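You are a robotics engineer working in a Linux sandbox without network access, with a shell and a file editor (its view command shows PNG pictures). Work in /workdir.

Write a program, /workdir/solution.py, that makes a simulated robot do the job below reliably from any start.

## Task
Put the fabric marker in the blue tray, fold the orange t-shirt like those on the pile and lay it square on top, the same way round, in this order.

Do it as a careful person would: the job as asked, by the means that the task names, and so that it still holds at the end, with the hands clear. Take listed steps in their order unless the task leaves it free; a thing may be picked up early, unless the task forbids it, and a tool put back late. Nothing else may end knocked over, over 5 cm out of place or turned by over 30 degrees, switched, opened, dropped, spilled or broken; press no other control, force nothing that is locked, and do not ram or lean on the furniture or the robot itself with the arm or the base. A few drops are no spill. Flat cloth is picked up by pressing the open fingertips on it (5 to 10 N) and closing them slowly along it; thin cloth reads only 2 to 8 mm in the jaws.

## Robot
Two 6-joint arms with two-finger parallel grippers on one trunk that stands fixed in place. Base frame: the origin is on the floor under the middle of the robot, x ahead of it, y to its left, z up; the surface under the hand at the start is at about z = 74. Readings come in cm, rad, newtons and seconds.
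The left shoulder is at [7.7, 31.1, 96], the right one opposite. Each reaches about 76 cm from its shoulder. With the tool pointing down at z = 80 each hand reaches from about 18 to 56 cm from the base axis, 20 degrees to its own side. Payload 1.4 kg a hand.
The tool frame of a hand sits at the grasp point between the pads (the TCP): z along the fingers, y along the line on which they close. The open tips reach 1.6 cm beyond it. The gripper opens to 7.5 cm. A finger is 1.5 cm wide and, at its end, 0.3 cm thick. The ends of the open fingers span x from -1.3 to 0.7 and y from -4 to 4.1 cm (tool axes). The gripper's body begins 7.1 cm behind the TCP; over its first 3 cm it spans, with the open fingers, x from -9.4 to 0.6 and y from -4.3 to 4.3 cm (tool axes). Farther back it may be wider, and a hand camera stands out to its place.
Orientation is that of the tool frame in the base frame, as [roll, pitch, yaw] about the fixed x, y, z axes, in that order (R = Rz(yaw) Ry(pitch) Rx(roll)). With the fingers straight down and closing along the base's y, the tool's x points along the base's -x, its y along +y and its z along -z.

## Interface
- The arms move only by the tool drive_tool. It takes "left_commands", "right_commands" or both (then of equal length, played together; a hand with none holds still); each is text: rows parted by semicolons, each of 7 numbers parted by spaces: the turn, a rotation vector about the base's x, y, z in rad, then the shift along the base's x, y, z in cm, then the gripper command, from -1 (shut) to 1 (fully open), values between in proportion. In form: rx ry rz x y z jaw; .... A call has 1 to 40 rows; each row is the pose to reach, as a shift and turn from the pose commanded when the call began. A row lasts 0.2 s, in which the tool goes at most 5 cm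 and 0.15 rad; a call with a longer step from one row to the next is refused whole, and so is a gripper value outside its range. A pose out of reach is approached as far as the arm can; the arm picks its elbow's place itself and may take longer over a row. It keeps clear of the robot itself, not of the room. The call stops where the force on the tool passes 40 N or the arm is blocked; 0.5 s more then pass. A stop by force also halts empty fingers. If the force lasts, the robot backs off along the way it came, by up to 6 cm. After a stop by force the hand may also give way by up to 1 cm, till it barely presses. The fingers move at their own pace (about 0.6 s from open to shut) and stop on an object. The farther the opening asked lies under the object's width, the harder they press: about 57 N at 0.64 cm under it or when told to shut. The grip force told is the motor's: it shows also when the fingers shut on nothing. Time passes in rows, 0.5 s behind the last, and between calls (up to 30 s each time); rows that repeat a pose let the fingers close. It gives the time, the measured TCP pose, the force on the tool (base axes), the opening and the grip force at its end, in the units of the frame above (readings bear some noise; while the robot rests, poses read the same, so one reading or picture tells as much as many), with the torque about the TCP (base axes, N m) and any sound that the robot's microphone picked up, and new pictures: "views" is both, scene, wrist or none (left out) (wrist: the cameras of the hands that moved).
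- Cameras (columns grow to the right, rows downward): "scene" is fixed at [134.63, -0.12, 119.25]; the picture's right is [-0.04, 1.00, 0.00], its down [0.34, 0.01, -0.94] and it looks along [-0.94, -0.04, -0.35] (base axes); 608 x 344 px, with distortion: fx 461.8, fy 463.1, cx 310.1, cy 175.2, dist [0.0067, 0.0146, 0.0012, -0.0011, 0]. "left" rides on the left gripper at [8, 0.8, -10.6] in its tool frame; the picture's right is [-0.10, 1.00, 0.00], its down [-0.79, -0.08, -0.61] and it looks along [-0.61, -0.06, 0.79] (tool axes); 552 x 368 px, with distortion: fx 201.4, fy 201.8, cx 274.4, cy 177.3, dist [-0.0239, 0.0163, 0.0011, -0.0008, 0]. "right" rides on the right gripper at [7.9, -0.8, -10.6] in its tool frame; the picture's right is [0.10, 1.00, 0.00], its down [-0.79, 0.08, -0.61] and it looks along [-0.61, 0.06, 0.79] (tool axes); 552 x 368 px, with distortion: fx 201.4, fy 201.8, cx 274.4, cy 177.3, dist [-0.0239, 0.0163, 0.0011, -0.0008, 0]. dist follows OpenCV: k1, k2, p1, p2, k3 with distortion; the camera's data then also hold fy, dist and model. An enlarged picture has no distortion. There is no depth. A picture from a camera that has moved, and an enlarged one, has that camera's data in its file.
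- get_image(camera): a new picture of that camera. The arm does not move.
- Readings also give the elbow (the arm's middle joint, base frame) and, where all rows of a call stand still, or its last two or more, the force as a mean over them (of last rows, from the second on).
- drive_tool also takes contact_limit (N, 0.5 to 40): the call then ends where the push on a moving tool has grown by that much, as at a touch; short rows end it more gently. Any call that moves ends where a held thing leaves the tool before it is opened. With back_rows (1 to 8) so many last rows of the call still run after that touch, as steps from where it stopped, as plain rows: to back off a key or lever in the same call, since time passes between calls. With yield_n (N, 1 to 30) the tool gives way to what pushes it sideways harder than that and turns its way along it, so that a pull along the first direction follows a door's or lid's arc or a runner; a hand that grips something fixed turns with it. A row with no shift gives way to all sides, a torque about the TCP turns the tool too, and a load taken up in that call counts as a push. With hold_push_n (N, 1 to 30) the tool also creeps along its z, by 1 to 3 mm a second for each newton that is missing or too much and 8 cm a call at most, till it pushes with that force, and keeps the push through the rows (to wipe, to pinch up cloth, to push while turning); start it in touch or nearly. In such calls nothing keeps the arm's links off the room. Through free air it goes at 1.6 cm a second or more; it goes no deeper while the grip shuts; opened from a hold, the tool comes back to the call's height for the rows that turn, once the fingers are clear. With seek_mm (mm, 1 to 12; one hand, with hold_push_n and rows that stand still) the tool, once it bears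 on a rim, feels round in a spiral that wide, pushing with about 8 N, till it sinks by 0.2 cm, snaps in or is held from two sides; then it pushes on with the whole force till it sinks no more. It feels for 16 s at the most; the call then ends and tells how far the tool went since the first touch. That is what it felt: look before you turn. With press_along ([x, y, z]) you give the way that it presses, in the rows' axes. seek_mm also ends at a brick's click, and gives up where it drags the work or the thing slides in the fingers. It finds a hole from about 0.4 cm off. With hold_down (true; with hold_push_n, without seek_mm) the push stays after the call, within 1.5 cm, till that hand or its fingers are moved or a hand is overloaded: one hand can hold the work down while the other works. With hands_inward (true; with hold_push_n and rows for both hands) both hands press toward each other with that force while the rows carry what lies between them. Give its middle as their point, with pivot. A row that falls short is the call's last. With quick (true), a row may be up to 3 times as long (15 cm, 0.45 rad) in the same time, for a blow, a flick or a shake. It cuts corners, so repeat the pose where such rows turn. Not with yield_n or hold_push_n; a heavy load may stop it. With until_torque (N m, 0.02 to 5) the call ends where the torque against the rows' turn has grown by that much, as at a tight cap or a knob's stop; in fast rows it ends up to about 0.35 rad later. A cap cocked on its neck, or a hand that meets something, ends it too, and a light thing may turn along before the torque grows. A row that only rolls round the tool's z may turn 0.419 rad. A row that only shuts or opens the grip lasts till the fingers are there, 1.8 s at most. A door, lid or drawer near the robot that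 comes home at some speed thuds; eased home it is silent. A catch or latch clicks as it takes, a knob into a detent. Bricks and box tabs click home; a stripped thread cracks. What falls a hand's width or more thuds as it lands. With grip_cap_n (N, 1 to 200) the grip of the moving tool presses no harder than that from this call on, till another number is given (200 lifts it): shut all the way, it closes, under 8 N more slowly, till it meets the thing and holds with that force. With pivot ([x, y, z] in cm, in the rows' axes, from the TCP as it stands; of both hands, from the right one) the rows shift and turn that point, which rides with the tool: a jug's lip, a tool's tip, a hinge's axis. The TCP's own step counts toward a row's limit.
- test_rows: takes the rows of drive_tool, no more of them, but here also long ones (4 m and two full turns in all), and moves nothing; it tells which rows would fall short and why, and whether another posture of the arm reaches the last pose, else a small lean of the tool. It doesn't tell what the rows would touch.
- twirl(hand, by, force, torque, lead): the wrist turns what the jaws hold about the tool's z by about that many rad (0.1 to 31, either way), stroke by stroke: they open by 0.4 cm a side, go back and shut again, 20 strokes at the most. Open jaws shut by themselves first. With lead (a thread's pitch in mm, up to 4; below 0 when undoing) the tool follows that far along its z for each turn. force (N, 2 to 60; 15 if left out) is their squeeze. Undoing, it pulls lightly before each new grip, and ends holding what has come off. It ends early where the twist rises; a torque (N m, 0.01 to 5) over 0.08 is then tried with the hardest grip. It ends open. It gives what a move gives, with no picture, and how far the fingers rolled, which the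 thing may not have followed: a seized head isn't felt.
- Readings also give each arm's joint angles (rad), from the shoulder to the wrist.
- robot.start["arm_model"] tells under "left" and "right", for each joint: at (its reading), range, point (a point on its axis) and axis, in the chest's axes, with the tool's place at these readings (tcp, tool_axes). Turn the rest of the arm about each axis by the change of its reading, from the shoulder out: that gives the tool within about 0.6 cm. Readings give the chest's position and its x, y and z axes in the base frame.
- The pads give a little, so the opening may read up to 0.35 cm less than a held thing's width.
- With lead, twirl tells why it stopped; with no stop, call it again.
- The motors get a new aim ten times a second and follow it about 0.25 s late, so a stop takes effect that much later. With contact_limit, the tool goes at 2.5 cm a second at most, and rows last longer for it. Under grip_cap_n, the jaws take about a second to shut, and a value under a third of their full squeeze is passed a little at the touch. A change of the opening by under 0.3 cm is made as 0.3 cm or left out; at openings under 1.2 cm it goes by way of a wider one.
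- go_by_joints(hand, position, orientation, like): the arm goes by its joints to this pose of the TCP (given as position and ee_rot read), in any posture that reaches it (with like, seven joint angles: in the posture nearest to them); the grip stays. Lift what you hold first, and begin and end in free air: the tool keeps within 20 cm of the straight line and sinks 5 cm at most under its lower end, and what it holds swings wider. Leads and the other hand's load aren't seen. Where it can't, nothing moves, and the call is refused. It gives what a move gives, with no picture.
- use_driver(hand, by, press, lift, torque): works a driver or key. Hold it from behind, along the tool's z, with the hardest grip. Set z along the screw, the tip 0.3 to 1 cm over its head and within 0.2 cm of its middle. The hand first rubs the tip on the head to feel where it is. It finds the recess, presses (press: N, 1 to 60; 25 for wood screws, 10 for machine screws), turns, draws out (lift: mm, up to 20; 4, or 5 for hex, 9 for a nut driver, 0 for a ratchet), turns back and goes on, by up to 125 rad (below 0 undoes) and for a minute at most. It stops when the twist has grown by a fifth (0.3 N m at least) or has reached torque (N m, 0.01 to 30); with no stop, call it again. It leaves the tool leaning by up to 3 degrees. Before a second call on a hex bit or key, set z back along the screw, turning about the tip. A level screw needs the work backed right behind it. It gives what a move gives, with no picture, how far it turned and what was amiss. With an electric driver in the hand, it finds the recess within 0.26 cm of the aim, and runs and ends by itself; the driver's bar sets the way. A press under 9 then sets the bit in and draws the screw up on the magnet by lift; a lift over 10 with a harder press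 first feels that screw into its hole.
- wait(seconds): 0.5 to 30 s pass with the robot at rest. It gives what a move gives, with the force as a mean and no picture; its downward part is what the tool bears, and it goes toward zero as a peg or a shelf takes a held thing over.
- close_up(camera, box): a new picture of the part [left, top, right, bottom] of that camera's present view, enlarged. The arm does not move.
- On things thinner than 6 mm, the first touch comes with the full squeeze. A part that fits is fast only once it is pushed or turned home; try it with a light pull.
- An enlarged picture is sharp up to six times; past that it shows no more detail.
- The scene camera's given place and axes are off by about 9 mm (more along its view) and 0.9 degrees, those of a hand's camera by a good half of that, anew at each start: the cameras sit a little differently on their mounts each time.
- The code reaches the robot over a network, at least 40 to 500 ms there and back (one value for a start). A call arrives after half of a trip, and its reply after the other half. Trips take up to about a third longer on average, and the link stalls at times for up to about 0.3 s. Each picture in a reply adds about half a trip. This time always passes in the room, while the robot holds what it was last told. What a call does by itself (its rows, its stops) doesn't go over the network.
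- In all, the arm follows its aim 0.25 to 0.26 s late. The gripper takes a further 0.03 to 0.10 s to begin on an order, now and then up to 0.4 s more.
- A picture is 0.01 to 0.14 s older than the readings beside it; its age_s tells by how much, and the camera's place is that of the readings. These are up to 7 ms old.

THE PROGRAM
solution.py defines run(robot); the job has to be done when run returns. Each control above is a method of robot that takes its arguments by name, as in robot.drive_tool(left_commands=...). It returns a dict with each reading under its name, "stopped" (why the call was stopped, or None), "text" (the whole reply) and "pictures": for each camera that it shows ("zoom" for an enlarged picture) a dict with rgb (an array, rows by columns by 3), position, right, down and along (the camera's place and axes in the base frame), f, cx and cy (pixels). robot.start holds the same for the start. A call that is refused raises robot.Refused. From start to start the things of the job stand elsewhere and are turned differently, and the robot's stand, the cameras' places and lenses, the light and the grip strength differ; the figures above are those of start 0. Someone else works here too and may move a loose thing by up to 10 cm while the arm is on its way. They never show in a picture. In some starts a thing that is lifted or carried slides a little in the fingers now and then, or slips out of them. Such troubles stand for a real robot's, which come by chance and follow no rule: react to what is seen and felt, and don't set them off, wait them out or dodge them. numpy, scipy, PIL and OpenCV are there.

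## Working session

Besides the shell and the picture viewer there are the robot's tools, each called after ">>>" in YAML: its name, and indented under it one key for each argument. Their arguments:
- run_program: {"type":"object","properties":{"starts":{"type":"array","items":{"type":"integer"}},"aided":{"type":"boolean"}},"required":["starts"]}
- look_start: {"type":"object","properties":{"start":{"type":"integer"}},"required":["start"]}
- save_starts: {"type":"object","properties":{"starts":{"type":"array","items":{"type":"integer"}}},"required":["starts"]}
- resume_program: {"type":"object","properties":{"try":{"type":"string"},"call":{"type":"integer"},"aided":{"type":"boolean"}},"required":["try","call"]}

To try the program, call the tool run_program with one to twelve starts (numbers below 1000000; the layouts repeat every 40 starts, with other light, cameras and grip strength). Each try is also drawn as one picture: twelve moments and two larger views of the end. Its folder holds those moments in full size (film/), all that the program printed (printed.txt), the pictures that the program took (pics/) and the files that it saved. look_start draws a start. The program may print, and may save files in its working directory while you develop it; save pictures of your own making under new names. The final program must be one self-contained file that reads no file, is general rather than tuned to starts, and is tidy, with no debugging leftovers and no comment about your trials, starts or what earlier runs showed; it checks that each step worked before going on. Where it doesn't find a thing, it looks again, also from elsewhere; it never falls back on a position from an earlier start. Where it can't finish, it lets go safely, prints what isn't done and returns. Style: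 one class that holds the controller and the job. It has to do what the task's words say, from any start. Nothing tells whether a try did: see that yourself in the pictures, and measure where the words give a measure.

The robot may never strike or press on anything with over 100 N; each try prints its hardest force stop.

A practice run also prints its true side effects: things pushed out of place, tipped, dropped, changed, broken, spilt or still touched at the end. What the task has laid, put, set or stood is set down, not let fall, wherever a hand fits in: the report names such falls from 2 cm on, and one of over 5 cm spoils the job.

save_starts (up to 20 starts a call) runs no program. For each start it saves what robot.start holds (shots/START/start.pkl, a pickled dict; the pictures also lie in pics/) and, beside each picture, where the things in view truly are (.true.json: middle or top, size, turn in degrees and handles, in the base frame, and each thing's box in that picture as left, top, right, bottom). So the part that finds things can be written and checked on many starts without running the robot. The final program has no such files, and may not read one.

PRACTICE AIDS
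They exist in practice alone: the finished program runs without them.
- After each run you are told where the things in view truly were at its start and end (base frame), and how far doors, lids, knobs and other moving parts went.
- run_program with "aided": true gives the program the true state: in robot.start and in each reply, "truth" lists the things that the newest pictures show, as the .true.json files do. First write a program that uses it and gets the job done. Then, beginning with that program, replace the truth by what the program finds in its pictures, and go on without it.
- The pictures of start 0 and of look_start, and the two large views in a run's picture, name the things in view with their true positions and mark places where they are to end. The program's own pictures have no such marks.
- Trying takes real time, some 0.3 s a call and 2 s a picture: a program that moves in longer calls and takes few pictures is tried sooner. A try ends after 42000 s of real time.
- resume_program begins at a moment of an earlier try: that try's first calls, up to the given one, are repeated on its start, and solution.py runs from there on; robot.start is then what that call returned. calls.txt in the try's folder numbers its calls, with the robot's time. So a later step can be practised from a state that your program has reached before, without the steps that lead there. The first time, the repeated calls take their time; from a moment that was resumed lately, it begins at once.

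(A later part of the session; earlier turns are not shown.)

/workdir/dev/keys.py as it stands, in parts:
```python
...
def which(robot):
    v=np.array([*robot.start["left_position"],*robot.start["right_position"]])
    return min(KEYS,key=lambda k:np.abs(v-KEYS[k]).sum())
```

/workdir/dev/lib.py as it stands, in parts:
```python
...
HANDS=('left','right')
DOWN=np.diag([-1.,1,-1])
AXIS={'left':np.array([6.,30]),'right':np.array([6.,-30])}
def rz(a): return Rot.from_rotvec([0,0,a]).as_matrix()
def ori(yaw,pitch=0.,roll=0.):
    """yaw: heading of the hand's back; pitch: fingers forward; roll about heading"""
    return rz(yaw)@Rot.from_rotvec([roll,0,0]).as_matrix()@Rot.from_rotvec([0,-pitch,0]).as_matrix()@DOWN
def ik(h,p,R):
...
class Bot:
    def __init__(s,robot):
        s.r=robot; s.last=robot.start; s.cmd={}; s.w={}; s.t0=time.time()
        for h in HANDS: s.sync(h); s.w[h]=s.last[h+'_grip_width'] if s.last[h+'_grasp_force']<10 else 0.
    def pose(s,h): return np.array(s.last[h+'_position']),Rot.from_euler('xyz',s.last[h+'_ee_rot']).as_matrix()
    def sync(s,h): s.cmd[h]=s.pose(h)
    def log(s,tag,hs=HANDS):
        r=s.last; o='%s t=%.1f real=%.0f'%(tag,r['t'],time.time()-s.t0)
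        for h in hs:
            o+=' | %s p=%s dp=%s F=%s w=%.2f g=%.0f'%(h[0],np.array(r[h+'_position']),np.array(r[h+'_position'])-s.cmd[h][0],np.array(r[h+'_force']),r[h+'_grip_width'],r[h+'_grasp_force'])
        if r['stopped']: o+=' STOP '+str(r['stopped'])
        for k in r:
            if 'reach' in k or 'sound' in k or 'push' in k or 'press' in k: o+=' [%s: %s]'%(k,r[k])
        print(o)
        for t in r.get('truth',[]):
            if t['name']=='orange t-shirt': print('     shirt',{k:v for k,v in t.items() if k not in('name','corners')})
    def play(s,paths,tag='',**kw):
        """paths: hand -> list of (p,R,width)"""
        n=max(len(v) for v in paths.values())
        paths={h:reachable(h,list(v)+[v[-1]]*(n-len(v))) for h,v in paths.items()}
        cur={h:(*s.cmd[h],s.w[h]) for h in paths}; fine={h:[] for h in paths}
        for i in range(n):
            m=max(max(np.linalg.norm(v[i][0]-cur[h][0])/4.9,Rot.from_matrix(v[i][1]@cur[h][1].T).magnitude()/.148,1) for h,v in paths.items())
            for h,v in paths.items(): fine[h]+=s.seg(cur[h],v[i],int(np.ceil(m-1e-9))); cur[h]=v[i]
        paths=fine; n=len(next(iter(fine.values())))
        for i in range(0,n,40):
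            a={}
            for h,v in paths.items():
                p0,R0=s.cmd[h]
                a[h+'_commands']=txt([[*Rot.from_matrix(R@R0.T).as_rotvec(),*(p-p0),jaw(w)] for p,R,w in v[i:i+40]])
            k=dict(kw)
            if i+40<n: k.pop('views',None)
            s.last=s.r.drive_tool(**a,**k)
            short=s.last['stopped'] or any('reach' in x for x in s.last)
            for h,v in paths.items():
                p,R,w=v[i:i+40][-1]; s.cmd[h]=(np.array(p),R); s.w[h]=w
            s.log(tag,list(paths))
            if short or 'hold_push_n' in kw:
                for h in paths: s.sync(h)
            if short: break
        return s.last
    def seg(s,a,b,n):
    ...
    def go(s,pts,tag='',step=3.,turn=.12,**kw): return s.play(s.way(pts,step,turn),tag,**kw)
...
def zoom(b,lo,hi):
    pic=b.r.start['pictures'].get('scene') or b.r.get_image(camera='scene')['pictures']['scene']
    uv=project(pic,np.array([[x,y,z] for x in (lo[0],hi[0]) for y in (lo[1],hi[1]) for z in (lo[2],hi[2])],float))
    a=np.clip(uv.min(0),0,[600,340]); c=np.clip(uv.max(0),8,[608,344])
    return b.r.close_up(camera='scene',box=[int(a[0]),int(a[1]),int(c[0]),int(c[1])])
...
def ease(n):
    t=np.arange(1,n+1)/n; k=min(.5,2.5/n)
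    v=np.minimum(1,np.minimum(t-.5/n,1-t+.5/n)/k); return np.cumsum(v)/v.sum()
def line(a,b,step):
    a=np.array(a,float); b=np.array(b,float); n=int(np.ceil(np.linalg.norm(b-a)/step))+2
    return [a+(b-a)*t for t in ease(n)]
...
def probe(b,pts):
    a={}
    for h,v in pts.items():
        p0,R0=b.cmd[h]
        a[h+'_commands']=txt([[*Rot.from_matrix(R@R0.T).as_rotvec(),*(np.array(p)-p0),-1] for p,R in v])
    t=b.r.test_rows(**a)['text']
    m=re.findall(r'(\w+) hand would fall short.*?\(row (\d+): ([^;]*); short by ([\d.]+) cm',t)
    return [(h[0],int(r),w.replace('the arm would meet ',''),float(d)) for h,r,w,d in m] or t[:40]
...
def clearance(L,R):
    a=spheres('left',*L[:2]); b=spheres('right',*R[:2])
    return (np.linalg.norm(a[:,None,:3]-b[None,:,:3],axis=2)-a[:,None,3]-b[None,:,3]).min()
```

```bash
cd /workdir; python3 - <<'EOF'
s=open('dev/lib.py').read()
s=s.replace("s.t0=time.time()\n","s.t0=time.time(); s.out=open('out.txt','w',buffering=1)\n")
s=s.replace("        print(o)\n","        print(o,file=s.out)\n")
s=s.replace("print('     shirt',{k:v for k,v in t.items() if k not in('name','corners')})","print('     shirt',str([t['own_corners'],t['neck'],t['top_z'],t['lies_open']]).replace(' ',''),file=s.out)")
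s=s.replace("        paths=fine; n=","        if len(fine)==2:\n            c=min(clearance(l,r) for l,r in zip(fine['left'],fine['right']))\n            tag+=' c=%.1f'%c\n        paths=fine; n=")
s=s.replace("            if short: break\n","            if short: raise RuntimeError('short '+tag)\n")
s+='''
def pressed(h,p,R,F):
    """the command under which the soft arm at (p,R) pushes down with F newtons"""
    q=ik(h,p,R); Ji=np.zeros((6,6))
    for i in range(3):
        e=np.eye(3)[i]; Ji[:,i]=(ik(h,p+e*.01,R)-q)/1e-4; Ji[:,3+i]=(ik(h,p,Rot.from_rotvec(e*1e-3).as_matrix()@R)-q)/1e-3
    J=np.linalg.inv(Ji); tau=J.T@np.array([0,0,-F,0,0,0]); qc=q+tau/np.array([80,80,80,10,10,10.])
    return fk(h,qc)
def fk(h,q):
    up=np.pi/2-q[1]; fo=up-q[2]; pitch=np.pi/2+fo-q[3]
    r=2+26.4*np.cos(up)+24.5*np.cos(fo)-6*np.sin(fo)+7.4*np.sin(pitch)
    z=96+26.4*np.sin(up)+24.5*np.sin(fo)+6*np.cos(fo)-7.4*np.cos(pitch)
    R=rz(q[0])@Rot.from_rotvec([0,-pitch,0]).as_matrix()@Rot.from_rotvec([q[4],0,0]).as_matrix()@DOWN@rz(q[5])
    return np.array([*(AXIS[h]+r*np.array([np.cos(q[0]),np.sin(q[0])])),z])+R@np.array([4.4,0,16.63]),R
'''
open('dev/lib.py','w').write(s)
EOF
cat > dev/e5.py <<'EOF'
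def unit(a): return np.array([np.cos(a),np.sin(a),0])
Z=np.array([0,0,1.])
def run(robot):
    b=Bot(robot); k=which(robot)
    V={0:dict(hold=1),4:dict(roll=.4),7:dict(ratio=1.5,roll=.3,F=9),18:dict(hold=1,ratio=1.3,roll=.3,w=4)}[k]; print(k,V,file=b.out)
    ratio=V.get('ratio',1.15); roll=V.get('roll',0); w=V.get('w',3.2)
    th=.0713; eu=unit(th); ev=unit(th+np.pi/2); O=np.array([19.7,-.6,0])
    vc=9.7; U={'left':40.,'right':2.2}; L=U['left']-U['right']
    P={h:O+eu*U[h]+ev*vc for h in HANDS}; pit={'left':.42,'right':-.15}
    R={h:ori(th,pit[h]) for h in HANDS}
    b.go({'left':[([32,25,95],ori(0),w),(P['left']+Z*86,R['left'],w),(P['left']+Z*77,R['left'],w)],'right':[([30,-15,95],ori(0),w),([25,-2,86],R['right'],w),(P['right']+Z*77,R['right'],w)]},'above',step=[4,4,2.5],views='wrist')
    if V.get('hold'):
        b.play({h:[(*b.cmd[h],w)]*2+[(*b.cmd[h],w*x) for x in (.6,.25,0)] for h in HANDS},'pinch',hold_push_n=7,press_along=[0,0,-1],views='wrist')
        b.go({'left':[(b.cmd['left'][0]+Z*7.5,None,0)],'right':[(b.cmd['right'][0]+Z*7-ev*2.5,None,0)]},'up',step=2.4)
        for h in HANDS: b.sync(h); b.cmd[h][0][2]+=.4
    else:
        F=V.get('F',7.)
        b.go({h:[(*pressed(h,P[h]+Z*75.9,R[h],F),w)] for h in HANDS},'press',step=1.2)
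        b.play({h:[(b.cmd[h][0]-Z*.06*(i+1),b.cmd[h][1],w*max(0,1-(i+1)/5)) for i in range(6)] for h in HANDS},'pinch',views='wrist')
        b.go({'left':[(P['left']+Z*80.5,R['left'],0)],'right':[(P['right']+Z*80-ev*2.5,R['right'],0)]},'up',step=2.4)
    zoom(b,[20,-25,74],[65,25,85])
    if min(b.last[h+'_grip_width'] for h in HANDS)<.05 and 'Fake' not in str(type(robot)): return
    phi=np.radians(60); C=np.array([41.,6,0])
    def poses(c,a,H,t=1,rl=0):
        return {h:(c+unit(a)*sg*(L+.6)/2+Z*(74+H),Rot.from_rotvec(-unit(a)*rl).as_matrix()@ori(a,pit[h]*(1-t)+(.15*t if h=='left' else 0)),0) for h,sg in (('left',1),('right',-1))}
    def play(ps,tag,**kw): b.play({h:[p[h] for p in ps] for h in HANDS},tag,**kw)
    e2=unit(phi+np.pi/2)
    s_end=9.5; f=16.6-vc; e=s_end-(vc+16.6-2*f)
    H0=38.; Hb=vc+16.6; Hr=2*vc-.5
    s0=e+(H0-2-Hb)*ratio; sr=e-(Hb-Hr)*ratio
    c0=(b.cmd['left'][0]+b.cmd['right'][0])/2; H=c0[2]-74; c0[2]=0; d=b.cmd['left'][0]-b.cmd['right'][0]; a0=np.arctan2(d[1],d[0]); c1=C+e2*s0
    play([poses(c0+(c1-c0)*t,a0+(phi-a0)*(1-(1-t)**1.6),H+(H0-H)*t,t) for t in ease(15)]+[poses(c1,phi,H0)],'lift',views='wrist')
    zoom(b,[20,-25,74],[65,30,112])
    play([poses(C+e2*s,phi,H) for s,H in line([s0,H0],[sr,Hr],2.5)],'stage1',views='wrist')
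    zoom(b,[20,-25,74],[65,30,100])
    pts=line([sr,Hr],[s_end,2.8],2.5)
    play([poses(C+e2*s,phi,H,1,r) for (s,H),r in zip(pts,np.linspace(0,roll,len(pts)))],'stage2',views='wrist')
    zoom(b,[20,-25,74],[65,30,85])
    b.go({h:[(b.cmd[h][0]+Z*.2,None,2.5),(b.cmd[h][0]+Z*.5,None,2.5),(b.cmd[h][0]+e2*1.+Z*3,None,2.5),(b.cmd[h][0]+e2*1.5+Z*9,None,2.5)] for h in HANDS},'release',step=3)
    b.go({'left':[([36,24,98],ori(-.6,.2),7.5)],'right':[([36,-16,98],ori(.6,.2),7.5)]},'away',step=4.5,turn=.14,views='wrist')
    zoom(b,[22,-15,74],[60,30,78])
EOF
cat dev/lib.py dev/keys.py dev/e5.py > solution.py; for k in 0 4 7; do python3 dev/fake.py $k;  cut -c1-60,108-150 out.txt; done; python3 -c "
import sys;sys.path.insert(0,'dev')
from lib import *
for h,p,R in (('left',np.array([59,12,76.]),ori(.07,.42)),('right',np.array([21,9,76.]),ori(.07,-.15))):
    a,b=pressed(h,p,R,7);print(a-p,np.degrees(Rot.from_matrix(b@R.T).as_rotvec()),fk(h,ik(h,p,R))[0],ik(h,a,b))"
```

```text
0 {'hold': 1}
above c=5.6 t=4.7 real=0 | l p=[58.91 11.92 77.  ] dp=[-0. -.2   9.23 77.  ] dp=[0. 0. 0.] F=[ 0.5 -0.1
pinch c=5.6 t=6.4 real=0 | l p=[58.91 11.92 77.  ] dp=[-0. -.2   9.23 77.  ] dp=[0. 0. 0.] F=[ 0.5 -0.1
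up c=5.0 t=7.9 real=0 | l p=[58.91 11.92 84.5 ] dp=[0. 0. 0..74 84.  ] dp=[0. 0. 0.] F=[ 0.5 -0.1  0.3]
lift c=3.9 t=11.8 real=0 | l p=[ 43.54  26.71 111.6 ] dp=[ 0 p=[ 24.34  -6.55 111.6 ] dp=[ 0.  -0.  -0.
stage1 c=14.0 t=15.1 real=0 | l p=[60.57 16.87 92.5 ] dp=[ 0 p=[ 41.37 -16.38  92.5 ] dp=[ 0.  -0.  -0.
stage2 c=12.7 t=18.4 real=0 | l p=[42.37 27.38 76.4 ] dp=[ 0 p=[23.17 -5.88 76.4 ] dp=[ 0.  -0.  -0.4] 
release c=12.7 t=20.3 real=0 | l p=[41.07 28.13 85.4 ] dp=[ r p=[21.87 -5.13 85.4 ] dp=[ 0.  -0.  -0.4]
away c=13.2 t=23.4 real=0 | l p=[36.  24.  97.6] dp=[ 0.   036.  -16.   97.6] dp=[ 0.   0.  -0.4] F=[ 0
4 {'roll': 0.4}
above c=5.6 t=4.3 real=0 | l p=[58.91 11.92 77.  ] dp=[-0. -.2   9.23 77.  ] dp=[0. 0. 0.] F=[-0.6  0.5
press c=5.8 t=6.0 real=0 | l p=[56.29 12.75 72.54] dp=[-0. -.47  8.39 73.91] dp=[ 0. -0. -0.] F=[-0.6  
pinch c=6.3 t=7.9 real=0 | l p=[56.29 12.75 72.18] dp=[-0. -.47  8.39 73.55] dp=[ 0. -0. -0.] F=[-0.6  
up c=6.6 t=9.4 real=0 | l p=[58.91 11.92 80.5 ] dp=[-0. -0.   6.74 80.  ] dp=[ 0. -0.  0.] F=[-0.6  0.5
lift c=6.1 t=13.3 real=0 | l p=[ 43.54  26.71 112.  ] dp=[-0[ 24.34  -6.55 112.  ] dp=[ 0. -0.  0.] F=[
stage1 c=14.0 t=16.6 real=0 | l p=[60.57 16.87 92.9 ] dp=[-0[ 41.37 -16.38  92.9 ] dp=[ 0. -0.  0.] F=[
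stage2 c=12.7 t=19.9 real=0 | l p=[42.37 27.38 76.8 ] dp=[-0[23.17 -5.88 76.8 ] dp=[ 0. -0.  0.] F=[-0.
release c=12.7 t=21.8 real=0 | l p=[41.07 28.13 85.8 ] dp=[-=[21.87 -5.13 85.8 ] dp=[ 0. -0.  0.] F=[-0
away c=12.8 t=24.9 real=0 | l p=[36. 24. 98.] dp=[-0. -0.  06.  98.] dp=[0. 0. 0.] F=[-0.6  0.5 -0.4] w
7 {'ratio': 1.5, 'roll': 0.3, 'F': 9}
above c=5.6 t=4.7 real=0 | l p=[58.91 11.92 77.  ] dp=[-0. -.2   9.23 77.  ] dp=[0. 0. 0.] F=[-0.3  0.5
press c=5.8 t=6.6 real=0 | l p=[55.51 13.   71.64] dp=[-0. -.55  8.13 73.34] dp=[-0.  0. -0.] F=[-0.3  
pinch c=6.5 t=8.5 real=0 | l p=[55.51 13.   71.28] dp=[-0. -.55  8.13 72.98] dp=[-0.  0. -0.] F=[-0.3  
up c=6.7 t=10.2 real=0 | l p=[58.91 11.92 80.5 ] dp=[-0. -0.8  6.74 80.  ] dp=[ 0. -0.  0.] F=[-0.3  0.
lift c=6.2 t=14.1 real=0 | l p=[ 40.6  28.4 112. ] dp=[-0. -1.4   -4.85 112.  ] dp=[-0. -0.  0.] F=[-0.
stage1 c=14.1 t=17.8 real=0 | l p=[62.81 15.58 92.9 ] dp=[ 0[ 43.61 -17.68  92.9 ] dp=[ 0. -0.  0.] F=[
stage2 c=12.7 t=21.3 real=0 | l p=[42.37 27.38 76.8 ] dp=[ 0[23.17 -5.88 76.8 ] dp=[ 0. -0.  0.] F=[-0.
release c=12.7 t=23.2 real=0 | l p=[41.07 28.13 85.8 ] dp=[ =[21.87 -5.13 85.8 ] dp=[ 0. -0.  0.] F=[-0
away c=12.9 t=26.3 real=0 | l p=[36. 24. 98.] dp=[ 0. -0.  06.  98.] dp=[0. 0. 0.] F=[-0.3  0.5  0.4] w
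[-2.61  0.82 -3.37] [ 1.78  6.08 -0.14] [59. 12. 76.] [-0.35  1.21  0.93  0.72  0.16 -0.38]
[ 0.28 -0.84 -1.97] [-2.1  -1.45  0.21] [21.  9. 76.] [1.07 0.99 1.37 0.88 0.09 0.99]
```

```bash
cd /workdir; python3 - <<'EOF'
s=open('dev/e5.py').read()
s=s.replace("    R={h:ori(th,pit[h]) for h in HANDS}\n","""    if 'Fake' not in str(type(robot)):
      for pt in (-.15,-.22,-.29,-.36,-.43):
        pr,Rr=pressed('right',P['right']+Z*75.4,ori(th,pt),V.get('F',7.))
        r=probe(b,{'right':[([25,-2,90],ori(th,pt)),(P['right']+Z*80,ori(th,pt)),(pr,Rr)],'left':[([40,35,98],ori(0))]*3}); print(pt,r,file=b.out); pit['right']=pt
        if isinstance(r,str): break
    R={h:ori(th,pit[h]) for h in HANDS}
""")
open('dev/e5.py','w').write(s)
EOF
cat dev/lib.py dev/keys.py dev/e5.py > solution.py; python3 dev/fake.py 4
```

```text
(no output)
```

>>> run_program:
  starts: [0,4,7,18]
  aided: true

```text
start 0: the program ran to its end; ended at 14 s after 8 calls; force stops 0; side effects: none; picture: runs/009_start0/film.png
truly, at the start (base frame, cm): fabric marker middle [50.5, 30.7, 74.8], turned 8.0 degrees; blue tray top [63.6, -37.5, 74.4], turned -72.0 degrees; orange t-shirt middle [42.8, 1.0, 74.2], its own corners (two of the hem, then the upper outer ends) [[18.5, 16.0, 74.2], [20.9, -17.2, 74.2], [56.0, -23.3, 74.3], [52.5, 27.0, 74.3]], the middle of its top edge [63.1, 2.5, 74.2], 100% lying open; folded orange t-shirt middle [30.0, -32.4, 79.2], turned -89.0 degrees; folded orange t-shirt middle [30.1, -32.3, 77.1], turned -88.0 degrees; folded orange t-shirt middle [30.6, -33.0, 75.0], turned -90.0 degrees
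truly, at the end (base frame, cm): fabric marker middle [50.5, 30.7, 74.8], turned 8.0 degrees; blue tray top [63.6, -37.5, 74.4], turned -72.0 degrees; orange t-shirt middle [42.9, 1.0, 74.2], its own corners (two of the hem, then the upper outer ends) [[19.0, 15.7, 74.2], [20.9, -17.0, 74.2], [56.0, -23.3, 74.2], [52.7, 26.6, 74.2]], the middle of its top edge [63.0, 2.5, 74.2], 100% lying open; folded orange t-shirt middle [30.1, -32.3, 77.1], turned -88.0 degrees; folded orange t-shirt middle [30.0, -32.4, 79.2], turned -89.0 degrees; folded orange t-shirt middle [30.6, -33.0, 75.0], turned -90.0 degrees

start 4: the program ran to its end; ended at 29 s after 18 calls; force stops 0; side effects: none; picture: runs/009_start4/film.png
truly, at the start (base frame, cm): fabric marker middle [40.2, 27.3, 74.8], turned -10.0 degrees; blue tray top [61.3, -39.5, 74.4], turned -55.0 degrees; orange t-shirt middle [42.8, 1.0, 74.2], its own corners (two of the hem, then the upper outer ends) [[18.5, 16.0, 74.2], [20.9, -17.2, 74.2], [56.0, -23.3, 74.3], [52.5, 27.0, 74.3]], the middle of its top edge [63.1, 2.5, 74.2], 100% lying open; folded orange t-shirt middle [29.1, -36.6, 79.2], turned -90.0 degrees; folded orange t-shirt middle [29.2, -36.5, 77.1], turned -89.0 degrees; folded orange t-shirt middle [29.6, -37.3, 75.0], turned -91.0 degrees
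truly, at the end (base frame, cm): fabric marker middle [39.9, 27.4, 74.8], turned -8.0 degrees; blue tray top [61.3, -39.5, 74.4], turned -55.0 degrees; orange t-shirt middle [41.8, 8.2, 74.7], its own corners (two of the hem, then the upper outer ends) [[26.9, -9.1, 74.2], [33.6, -14.4, 74.2], [41.5, 18.3, 74.1], [51.9, 16.1, 75.1]], the middle of its top edge [53.5, 24.4, 74.2], 55% lying open; folded orange t-shirt middle [29.1, -36.6, 79.2], turned -90.0 degrees; folded orange t-shirt middle [29.2, -36.5, 77.1], turned -89.0 degrees; folded orange t-shirt middle [29.6, -37.3, 75.0], turned -91.0 degrees; blue tray middle [61.3, -39.5, 75.5], turned -55.0 degrees

start 7: the program ran to its end; ended at 35 s after 18 calls; force stops 0; side effects: none; picture: runs/009_start7/film.png
truly, at the start (base frame, cm): fabric marker middle [61.0, 31.8, 74.8], turned -33.0 degrees; blue tray top [53.6, -39.7, 74.4], turned -76.0 degrees; orange t-shirt middle [42.8, 1.0, 74.2], its own corners (two of the hem, then the upper outer ends) [[18.5, 16.0, 74.2], [20.9, -17.2, 74.2], [56.0, -23.3, 74.3], [52.5, 27.0, 74.3]], the middle of its top edge [63.1, 2.5, 74.2], 100% lying open; folded orange t-shirt middle [30.1, -36.8, 79.2], turned -92.0 degrees; folded orange t-shirt middle [30.0, -36.9, 77.1], turned -91.0 degrees; folded orange t-shirt middle [30.5, -37.7, 75.0], turned -94.0 degrees; blue tray middle [53.6, -39.7, 75.5], turned -76.0 degrees
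truly, at the end (base frame, cm): fabric marker middle [61.0, 31.8, 74.8], turned -33.0 degrees; blue tray top [53.6, -39.7, 74.4], turned -76.0 degrees; orange t-shirt middle [41.5, 7.3, 74.7], its own corners (two of the hem, then the upper outer ends) [[31.1, -10.5, 74.1], [36.2, -16.8, 74.2], [37.3, 17.0, 74.1], [51.9, 16.4, 74.7]], the middle of its top edge [52.8, 23.8, 74.2], 52% lying open; folded orange t-shirt middle [30.1, -36.8, 79.2], turned -92.0 degrees; folded orange t-shirt middle [30.0, -36.9, 77.1], turned -91.0 degrees; folded orange t-shirt middle [30.5, -37.7, 75.0], turned -94.0 degrees; blue tray middle [53.6, -39.7, 75.5], turned -76.0 degrees

start 18: the program ran to its end; ended at 11 s after 8 calls; force stops 0; side effects: none; picture: runs/009_start18/film.png
truly, at the start (base frame, cm): fabric marker middle [39.5, 29.2, 74.8], turned -51.0 degrees; blue tray top [56.6, -39.5, 74.4], turned -100.0 degrees; orange t-shirt middle [42.8, 1.0, 74.2], its own corners (two of the hem, then the upper outer ends) [[18.5, 16.0, 74.2], [20.9, -17.2, 74.2], [56.0, -23.3, 74.3], [52.5, 27.0, 74.3]], the middle of its top edge [63.1, 2.5, 74.2], 100% lying open; folded orange t-shirt middle [31.7, -35.9, 79.2], turned -85.0 degrees; folded orange t-shirt middle [31.7, -35.4, 77.1], turned -83.0 degrees; folded orange t-shirt middle [32.4, -36.1, 75.0], turned -86.0 degrees; blue tray middle [56.6, -39.5, 75.5], turned -100.0 degrees
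truly, at the end (base frame, cm): fabric marker middle [39.5, 29.2, 74.8], turned -51.0 degrees; blue tray top [56.6, -39.5, 74.4], turned -100.0 degrees; orange t-shirt middle [42.8, 1.0, 74.2], its own corners (two of the hem, then the upper outer ends) [[18.5, 16.0, 74.2], [20.9, -17.2, 74.2], [56.0, -23.3, 74.3], [52.5, 27.0, 74.3]], the middle of its top edge [63.1, 2.5, 74.2], 100% lying open; folded orange t-shirt middle [31.7, -35.9, 79.2], turned -85.0 degrees; folded orange t-shirt middle [31.7, -35.4, 77.1], turned -83.0 degrees; folded orange t-shirt middle [32.4, -36.1, 75.0], turned -86.0 degrees
```

```bash
cd /workdir; for d in $(ls -d runs/* | tail -4); do grep -v shirt $d/out.txt | cut -c1-300; done
```

```text
0 {'hold': 1}
-0.15 [('r', 3, "the robot's body", 1.0)]
-0.22 [('r', 3, "the robot's body", 0.7)]
-0.29 [('r', 3, "the robot's body", 0.4)]
-0.36 every row is in reach
above c=5.2 t=6.0 real=21 | l p=[59.14 11.85 77.91] dp=[ 0.23 -0.07  0.91] F=[2.3 0.1 0.5] w=3.17 g=0 | r p=[21.23  8.77 77.48] dp=[ 0.03 -0.46  0.48] F=[-2.1 -2.6  1.1] w=3.20 g=0
pinch c=5.8 t=11.1 real=114 | l p=[59.64 11.78 75.7 ] dp=[ 0.73 -0.14 -1.3 ] F=[-5.   0.4  7.2] w=0.00 g=43 | r p=[21.23  9.17 76.39] dp=[ 0.03 -0.06 -0.61] F=[ 0.5 -2.8  6.3] w=0.00 g=43
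up c=5.9 t=13.0 real=146 | l p=[58.57 12.14 79.04] dp=[-1.07  0.36 -4.16] F=[-0.2 -0.2 -0.7] w=0.00 g=44 | r p=[21.24  7.07 80.71] dp=[-0.17  0.39 -2.68] F=[1. 2. 0.] w=0.00 g=44
18 {'hold': 1, 'ratio': 1.3, 'roll': 0.3, 'w': 4}
-0.15 [('r', 3, "the robot's body", 1.0)]
-0.22 [('r', 3, "the robot's body", 0.7)]
-0.29 [('r', 3, "the robot's body", 0.4)]
-0.36 every row is in reach
above c=5.2 t=5.5 real=17 | l p=[59.2  11.84 77.99] dp=[ 0.29 -0.08  0.99] F=[ 1.4 -0.4  0. ] w=4.05 g=0 | r p=[21.32  8.92 77.42] dp=[ 0.12 -0.31  0.42] F=[-1.8 -3.   0.7] w=3.96 g=0
pinch c=5.8 t=8.0 real=38 | l p=[59.17 11.81 77.04] dp=[ 0.26 -0.11  0.04] F=[ 0.7 -0.7  0.8] w=0.00 g=38 | r p=[21.29  9.1  76.67] dp=[ 0.09 -0.13 -0.33] F=[-2.3 -2.2  0.6] w=0.00 g=42
up c=5.7 t=9.9 real=60 | l p=[58.75 12.07 82.39] dp=[-0.42  0.26 -2.15] F=[-3.2  0.7 -0.9] w=0.00 g=38 | r p=[21.19  6.93 82.41] dp=[-0.28  0.32 -1.26] F=[ 2.   2.2 -0.6] w=0.00 g=42
4 {'roll': 0.4}
-0.15 [('r', 3, "the robot's body", 1.1)]
-0.22 [('r', 3, "the robot's body", 0.7)]
-0.29 [('r', 3, "the robot's body", 0.4)]
-0.36 every row is in reach
above c=5.2 t=4.9 real=27 | l p=[59.15 11.73 78.07] dp=[ 0.24 -0.19  1.07] F=[-0.3 -0.4  0.6] w=3.19 g=0 | r p=[21.53  8.85 77.43] dp=[ 0.33 -0.38  0.43] F=[-1.2 -5.   0.9] w=3.19 g=0
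press c=6.0 t=6.8 real=77 | l p=[58.17 12.09 75.92] dp=[ 1.88 -0.66  3.38] F=[-0.7 -0.1  9.2] w=3.19 g=0 | r p=[21.65  8.94 76.49] dp=[-0.19  0.26  2.95] F=[-1.3 -3.1  8.5] w=3.19 g=0
pinch c=6.7 t=9.7 real=151 | l p=[58.29 12.18 75.88] dp=[ 2.   -0.57  3.7 ] F=[-3.   1.2  8.4] w=0.29 g=55 | r p=[21.59  9.25 76.45] dp=[-0.25  0.57  3.27] F=[ 1.1 -0.2 10.3] w=0.29 g=55
up c=6.8 t=11.5 real=195 | l p=[58.07 12.38 78.79] dp=[-0.84  0.46 -1.71] F=[ 1.4 -0.2 -1.1] w=0.29 g=55 | r p=[21.39  7.15 79.45] dp=[ 0.01  0.41 -0.55] F=[ 2.   2.3 -0.8] w=0.29 g=55
lift c=6.0 t=15.7 real=272 | l p=[ 43.6   26.38 111.02] dp=[ 0.06 -0.33 -0.98] F=[-0.5 -0.4 -1.5] w=0.26 g=55 | r p=[ 24.48  -6.32 111.22] dp=[ 0.14  0.23 -0.78] F=[-0.3  0.3 -0.4] w=0.29 g=55
stage1 c=14.0 t=19.4 real=332 | l p=[60.02 16.88 92.47] dp=[-0.55  0.01 -0.43] F=[ 2.3 -0.6  0.5] w=0.26 g=55 | r p=[ 41.41 -15.9   93.44] dp=[0.04 0.48 0.54] F=[-2.5 -0.2 -1. ] w=0.29 g=55
stage2 c=12.7 t=23.2 real=417 | l p=[43.34 26.86 77.39] dp=[ 0.97 -0.52  0.59] F=[ 1.5 -0.8  1.8] w=0.26 g=55 | r p=[23.38 -5.74 77.3 ] dp=[0.21 0.14 0.5 ] F=[ 0.5 -0.7  0.7] w=0.29 g=55
release c=12.7 t=25.5 real=462 | l p=[40.89 27.75 85.33] dp=[-0.18 -0.38 -0.47] F=[ 0.3 -0.3  0.1] w=2.46 g=0 | r p=[21.87 -5.51 85.13] dp=[-0.   -0.38 -0.67] F=[ 0.4  0.5 -0.2] w=2.49 g=0
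away c=12.8 t=28.6 real=470 | l p=[36.01 23.91 97.29] dp=[ 0.01 -0.09 -0.71] F=[ 0.  -0.2 -0.6] w=7.48 g=0 | r p=[ 35.85 -16.03  97.89] dp=[-0.15 -0.03 -0.11] F=[-1.4  0.  -0.4] w=7.46 g=0
7 {'ratio': 1.5, 'roll': 0.3, 'F': 9}
-0.15 [('r', 3, "the robot's body", 1.6)]
-0.22 [('r', 3, "the robot's body", 1.4)]
-0.29 [('r', 3, "the robot's body", 1.0)]
-0.36 every row is in reach
above c=5.2 t=6.2 real=20 | l p=[59.19 11.77 78.06] dp=[ 0.28 -0.15  1.06] F=[ 0.9 -0.5  1.3] w=3.20 g=0 | r p=[21.28  9.04 77.45] dp=[ 0.08 -0.19  0.45] F=[-1.2 -1.7  0.4] w=3.19 g=0
press c=6.0 t=8.7 real=71 | l p=[58.37 11.96 76.24] dp=[ 2.86 -1.04  4.6 ] F=[-2.5  0.8  9. ] w=3.19 g=0 | r p=[21.58  8.9  75.18] dp=[-0.44  0.4   2.3 ] F=[-1.5 -2.9  5.7] w=3.19 g=0
pinch c=6.3 t=11.5 real=136 | l p=[58.43 11.85 76.18] dp=[ 2.92 -1.15  4.9 ] F=[-3.2  1.9 11. ] w=0.29 g=51 | r p=[21.72  9.18 75.04] dp=[-0.3   0.68  2.52] F=[1.3 0.7 8.6] w=0.22 g=46
up c=6.5 t=13.8 real=190 | l p=[58.36 11.92 79.29] dp=[-0.55 -0.   -1.21] F=[ 3.6 -2.  -1.3] w=0.29 g=51 | r p=[21.7   6.9  79.27] dp=[ 0.32  0.16 -0.73] F=[ 2.1  2.4 -1.1] w=0.22 g=45
lift c=6.0 t=18.4 real=261 | l p=[ 40.36  27.74 111.15] dp=[-0.24 -0.66 -0.85] F=[-1.7 -1.3 -1.2] w=0.28 g=51 | r p=[ 22.04  -4.23 111.74] dp=[ 0.64  0.62 -0.26] F=[ 1.3  1.8 -0.6] w=0.21 g=45
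stage1 c=14.1 t=23.3 real=325 | l p=[62.6  14.83 93.71] dp=[-0.21 -0.75  0.81] F=[-5.1  0.3 -2.7] w=0.28 g=51 | r p=[ 43.61 -17.06  93.09] dp=[-0.    0.62  0.19] F=[-2.1 -0.6 -1.6] w=0.21 g=45
stage2 c=12.7 t=27.9 real=409 | l p=[41.84 26.63 76.55] dp=[-0.53 -0.75 -0.25] F=[ 1.6 -2.   0.5] w=0.28 g=51 | r p=[23.88 -4.45 77.35] dp=[0.71 1.43 0.55] F=[1.1 1.2 0.6] w=0.20 g=45
release c=12.7 t=30.8 real=453 | l p=[40.91 27.83 85.23] dp=[-0.16 -0.3  -0.57] F=[-0.4  0.3 -0.5] w=2.48 g=0 | r p=[21.59 -5.46 85.28] dp=[-0.28 -0.33 -0.52] F=[ 0.5  0.  -0.8] w=2.50 g=0
away c=12.9 t=34.1 real=463 | l p=[36.07 24.01 97.44] dp=[ 0.07  0.01 -0.56] F=[ 1.1  0.  -1.1] w=7.48 g=0 | r p=[ 36.03 -15.94  97.98] dp=[ 0.03  0.06 -0.02] F=[-1.7 -0.5 -1. ] w=7.46 g=0
```

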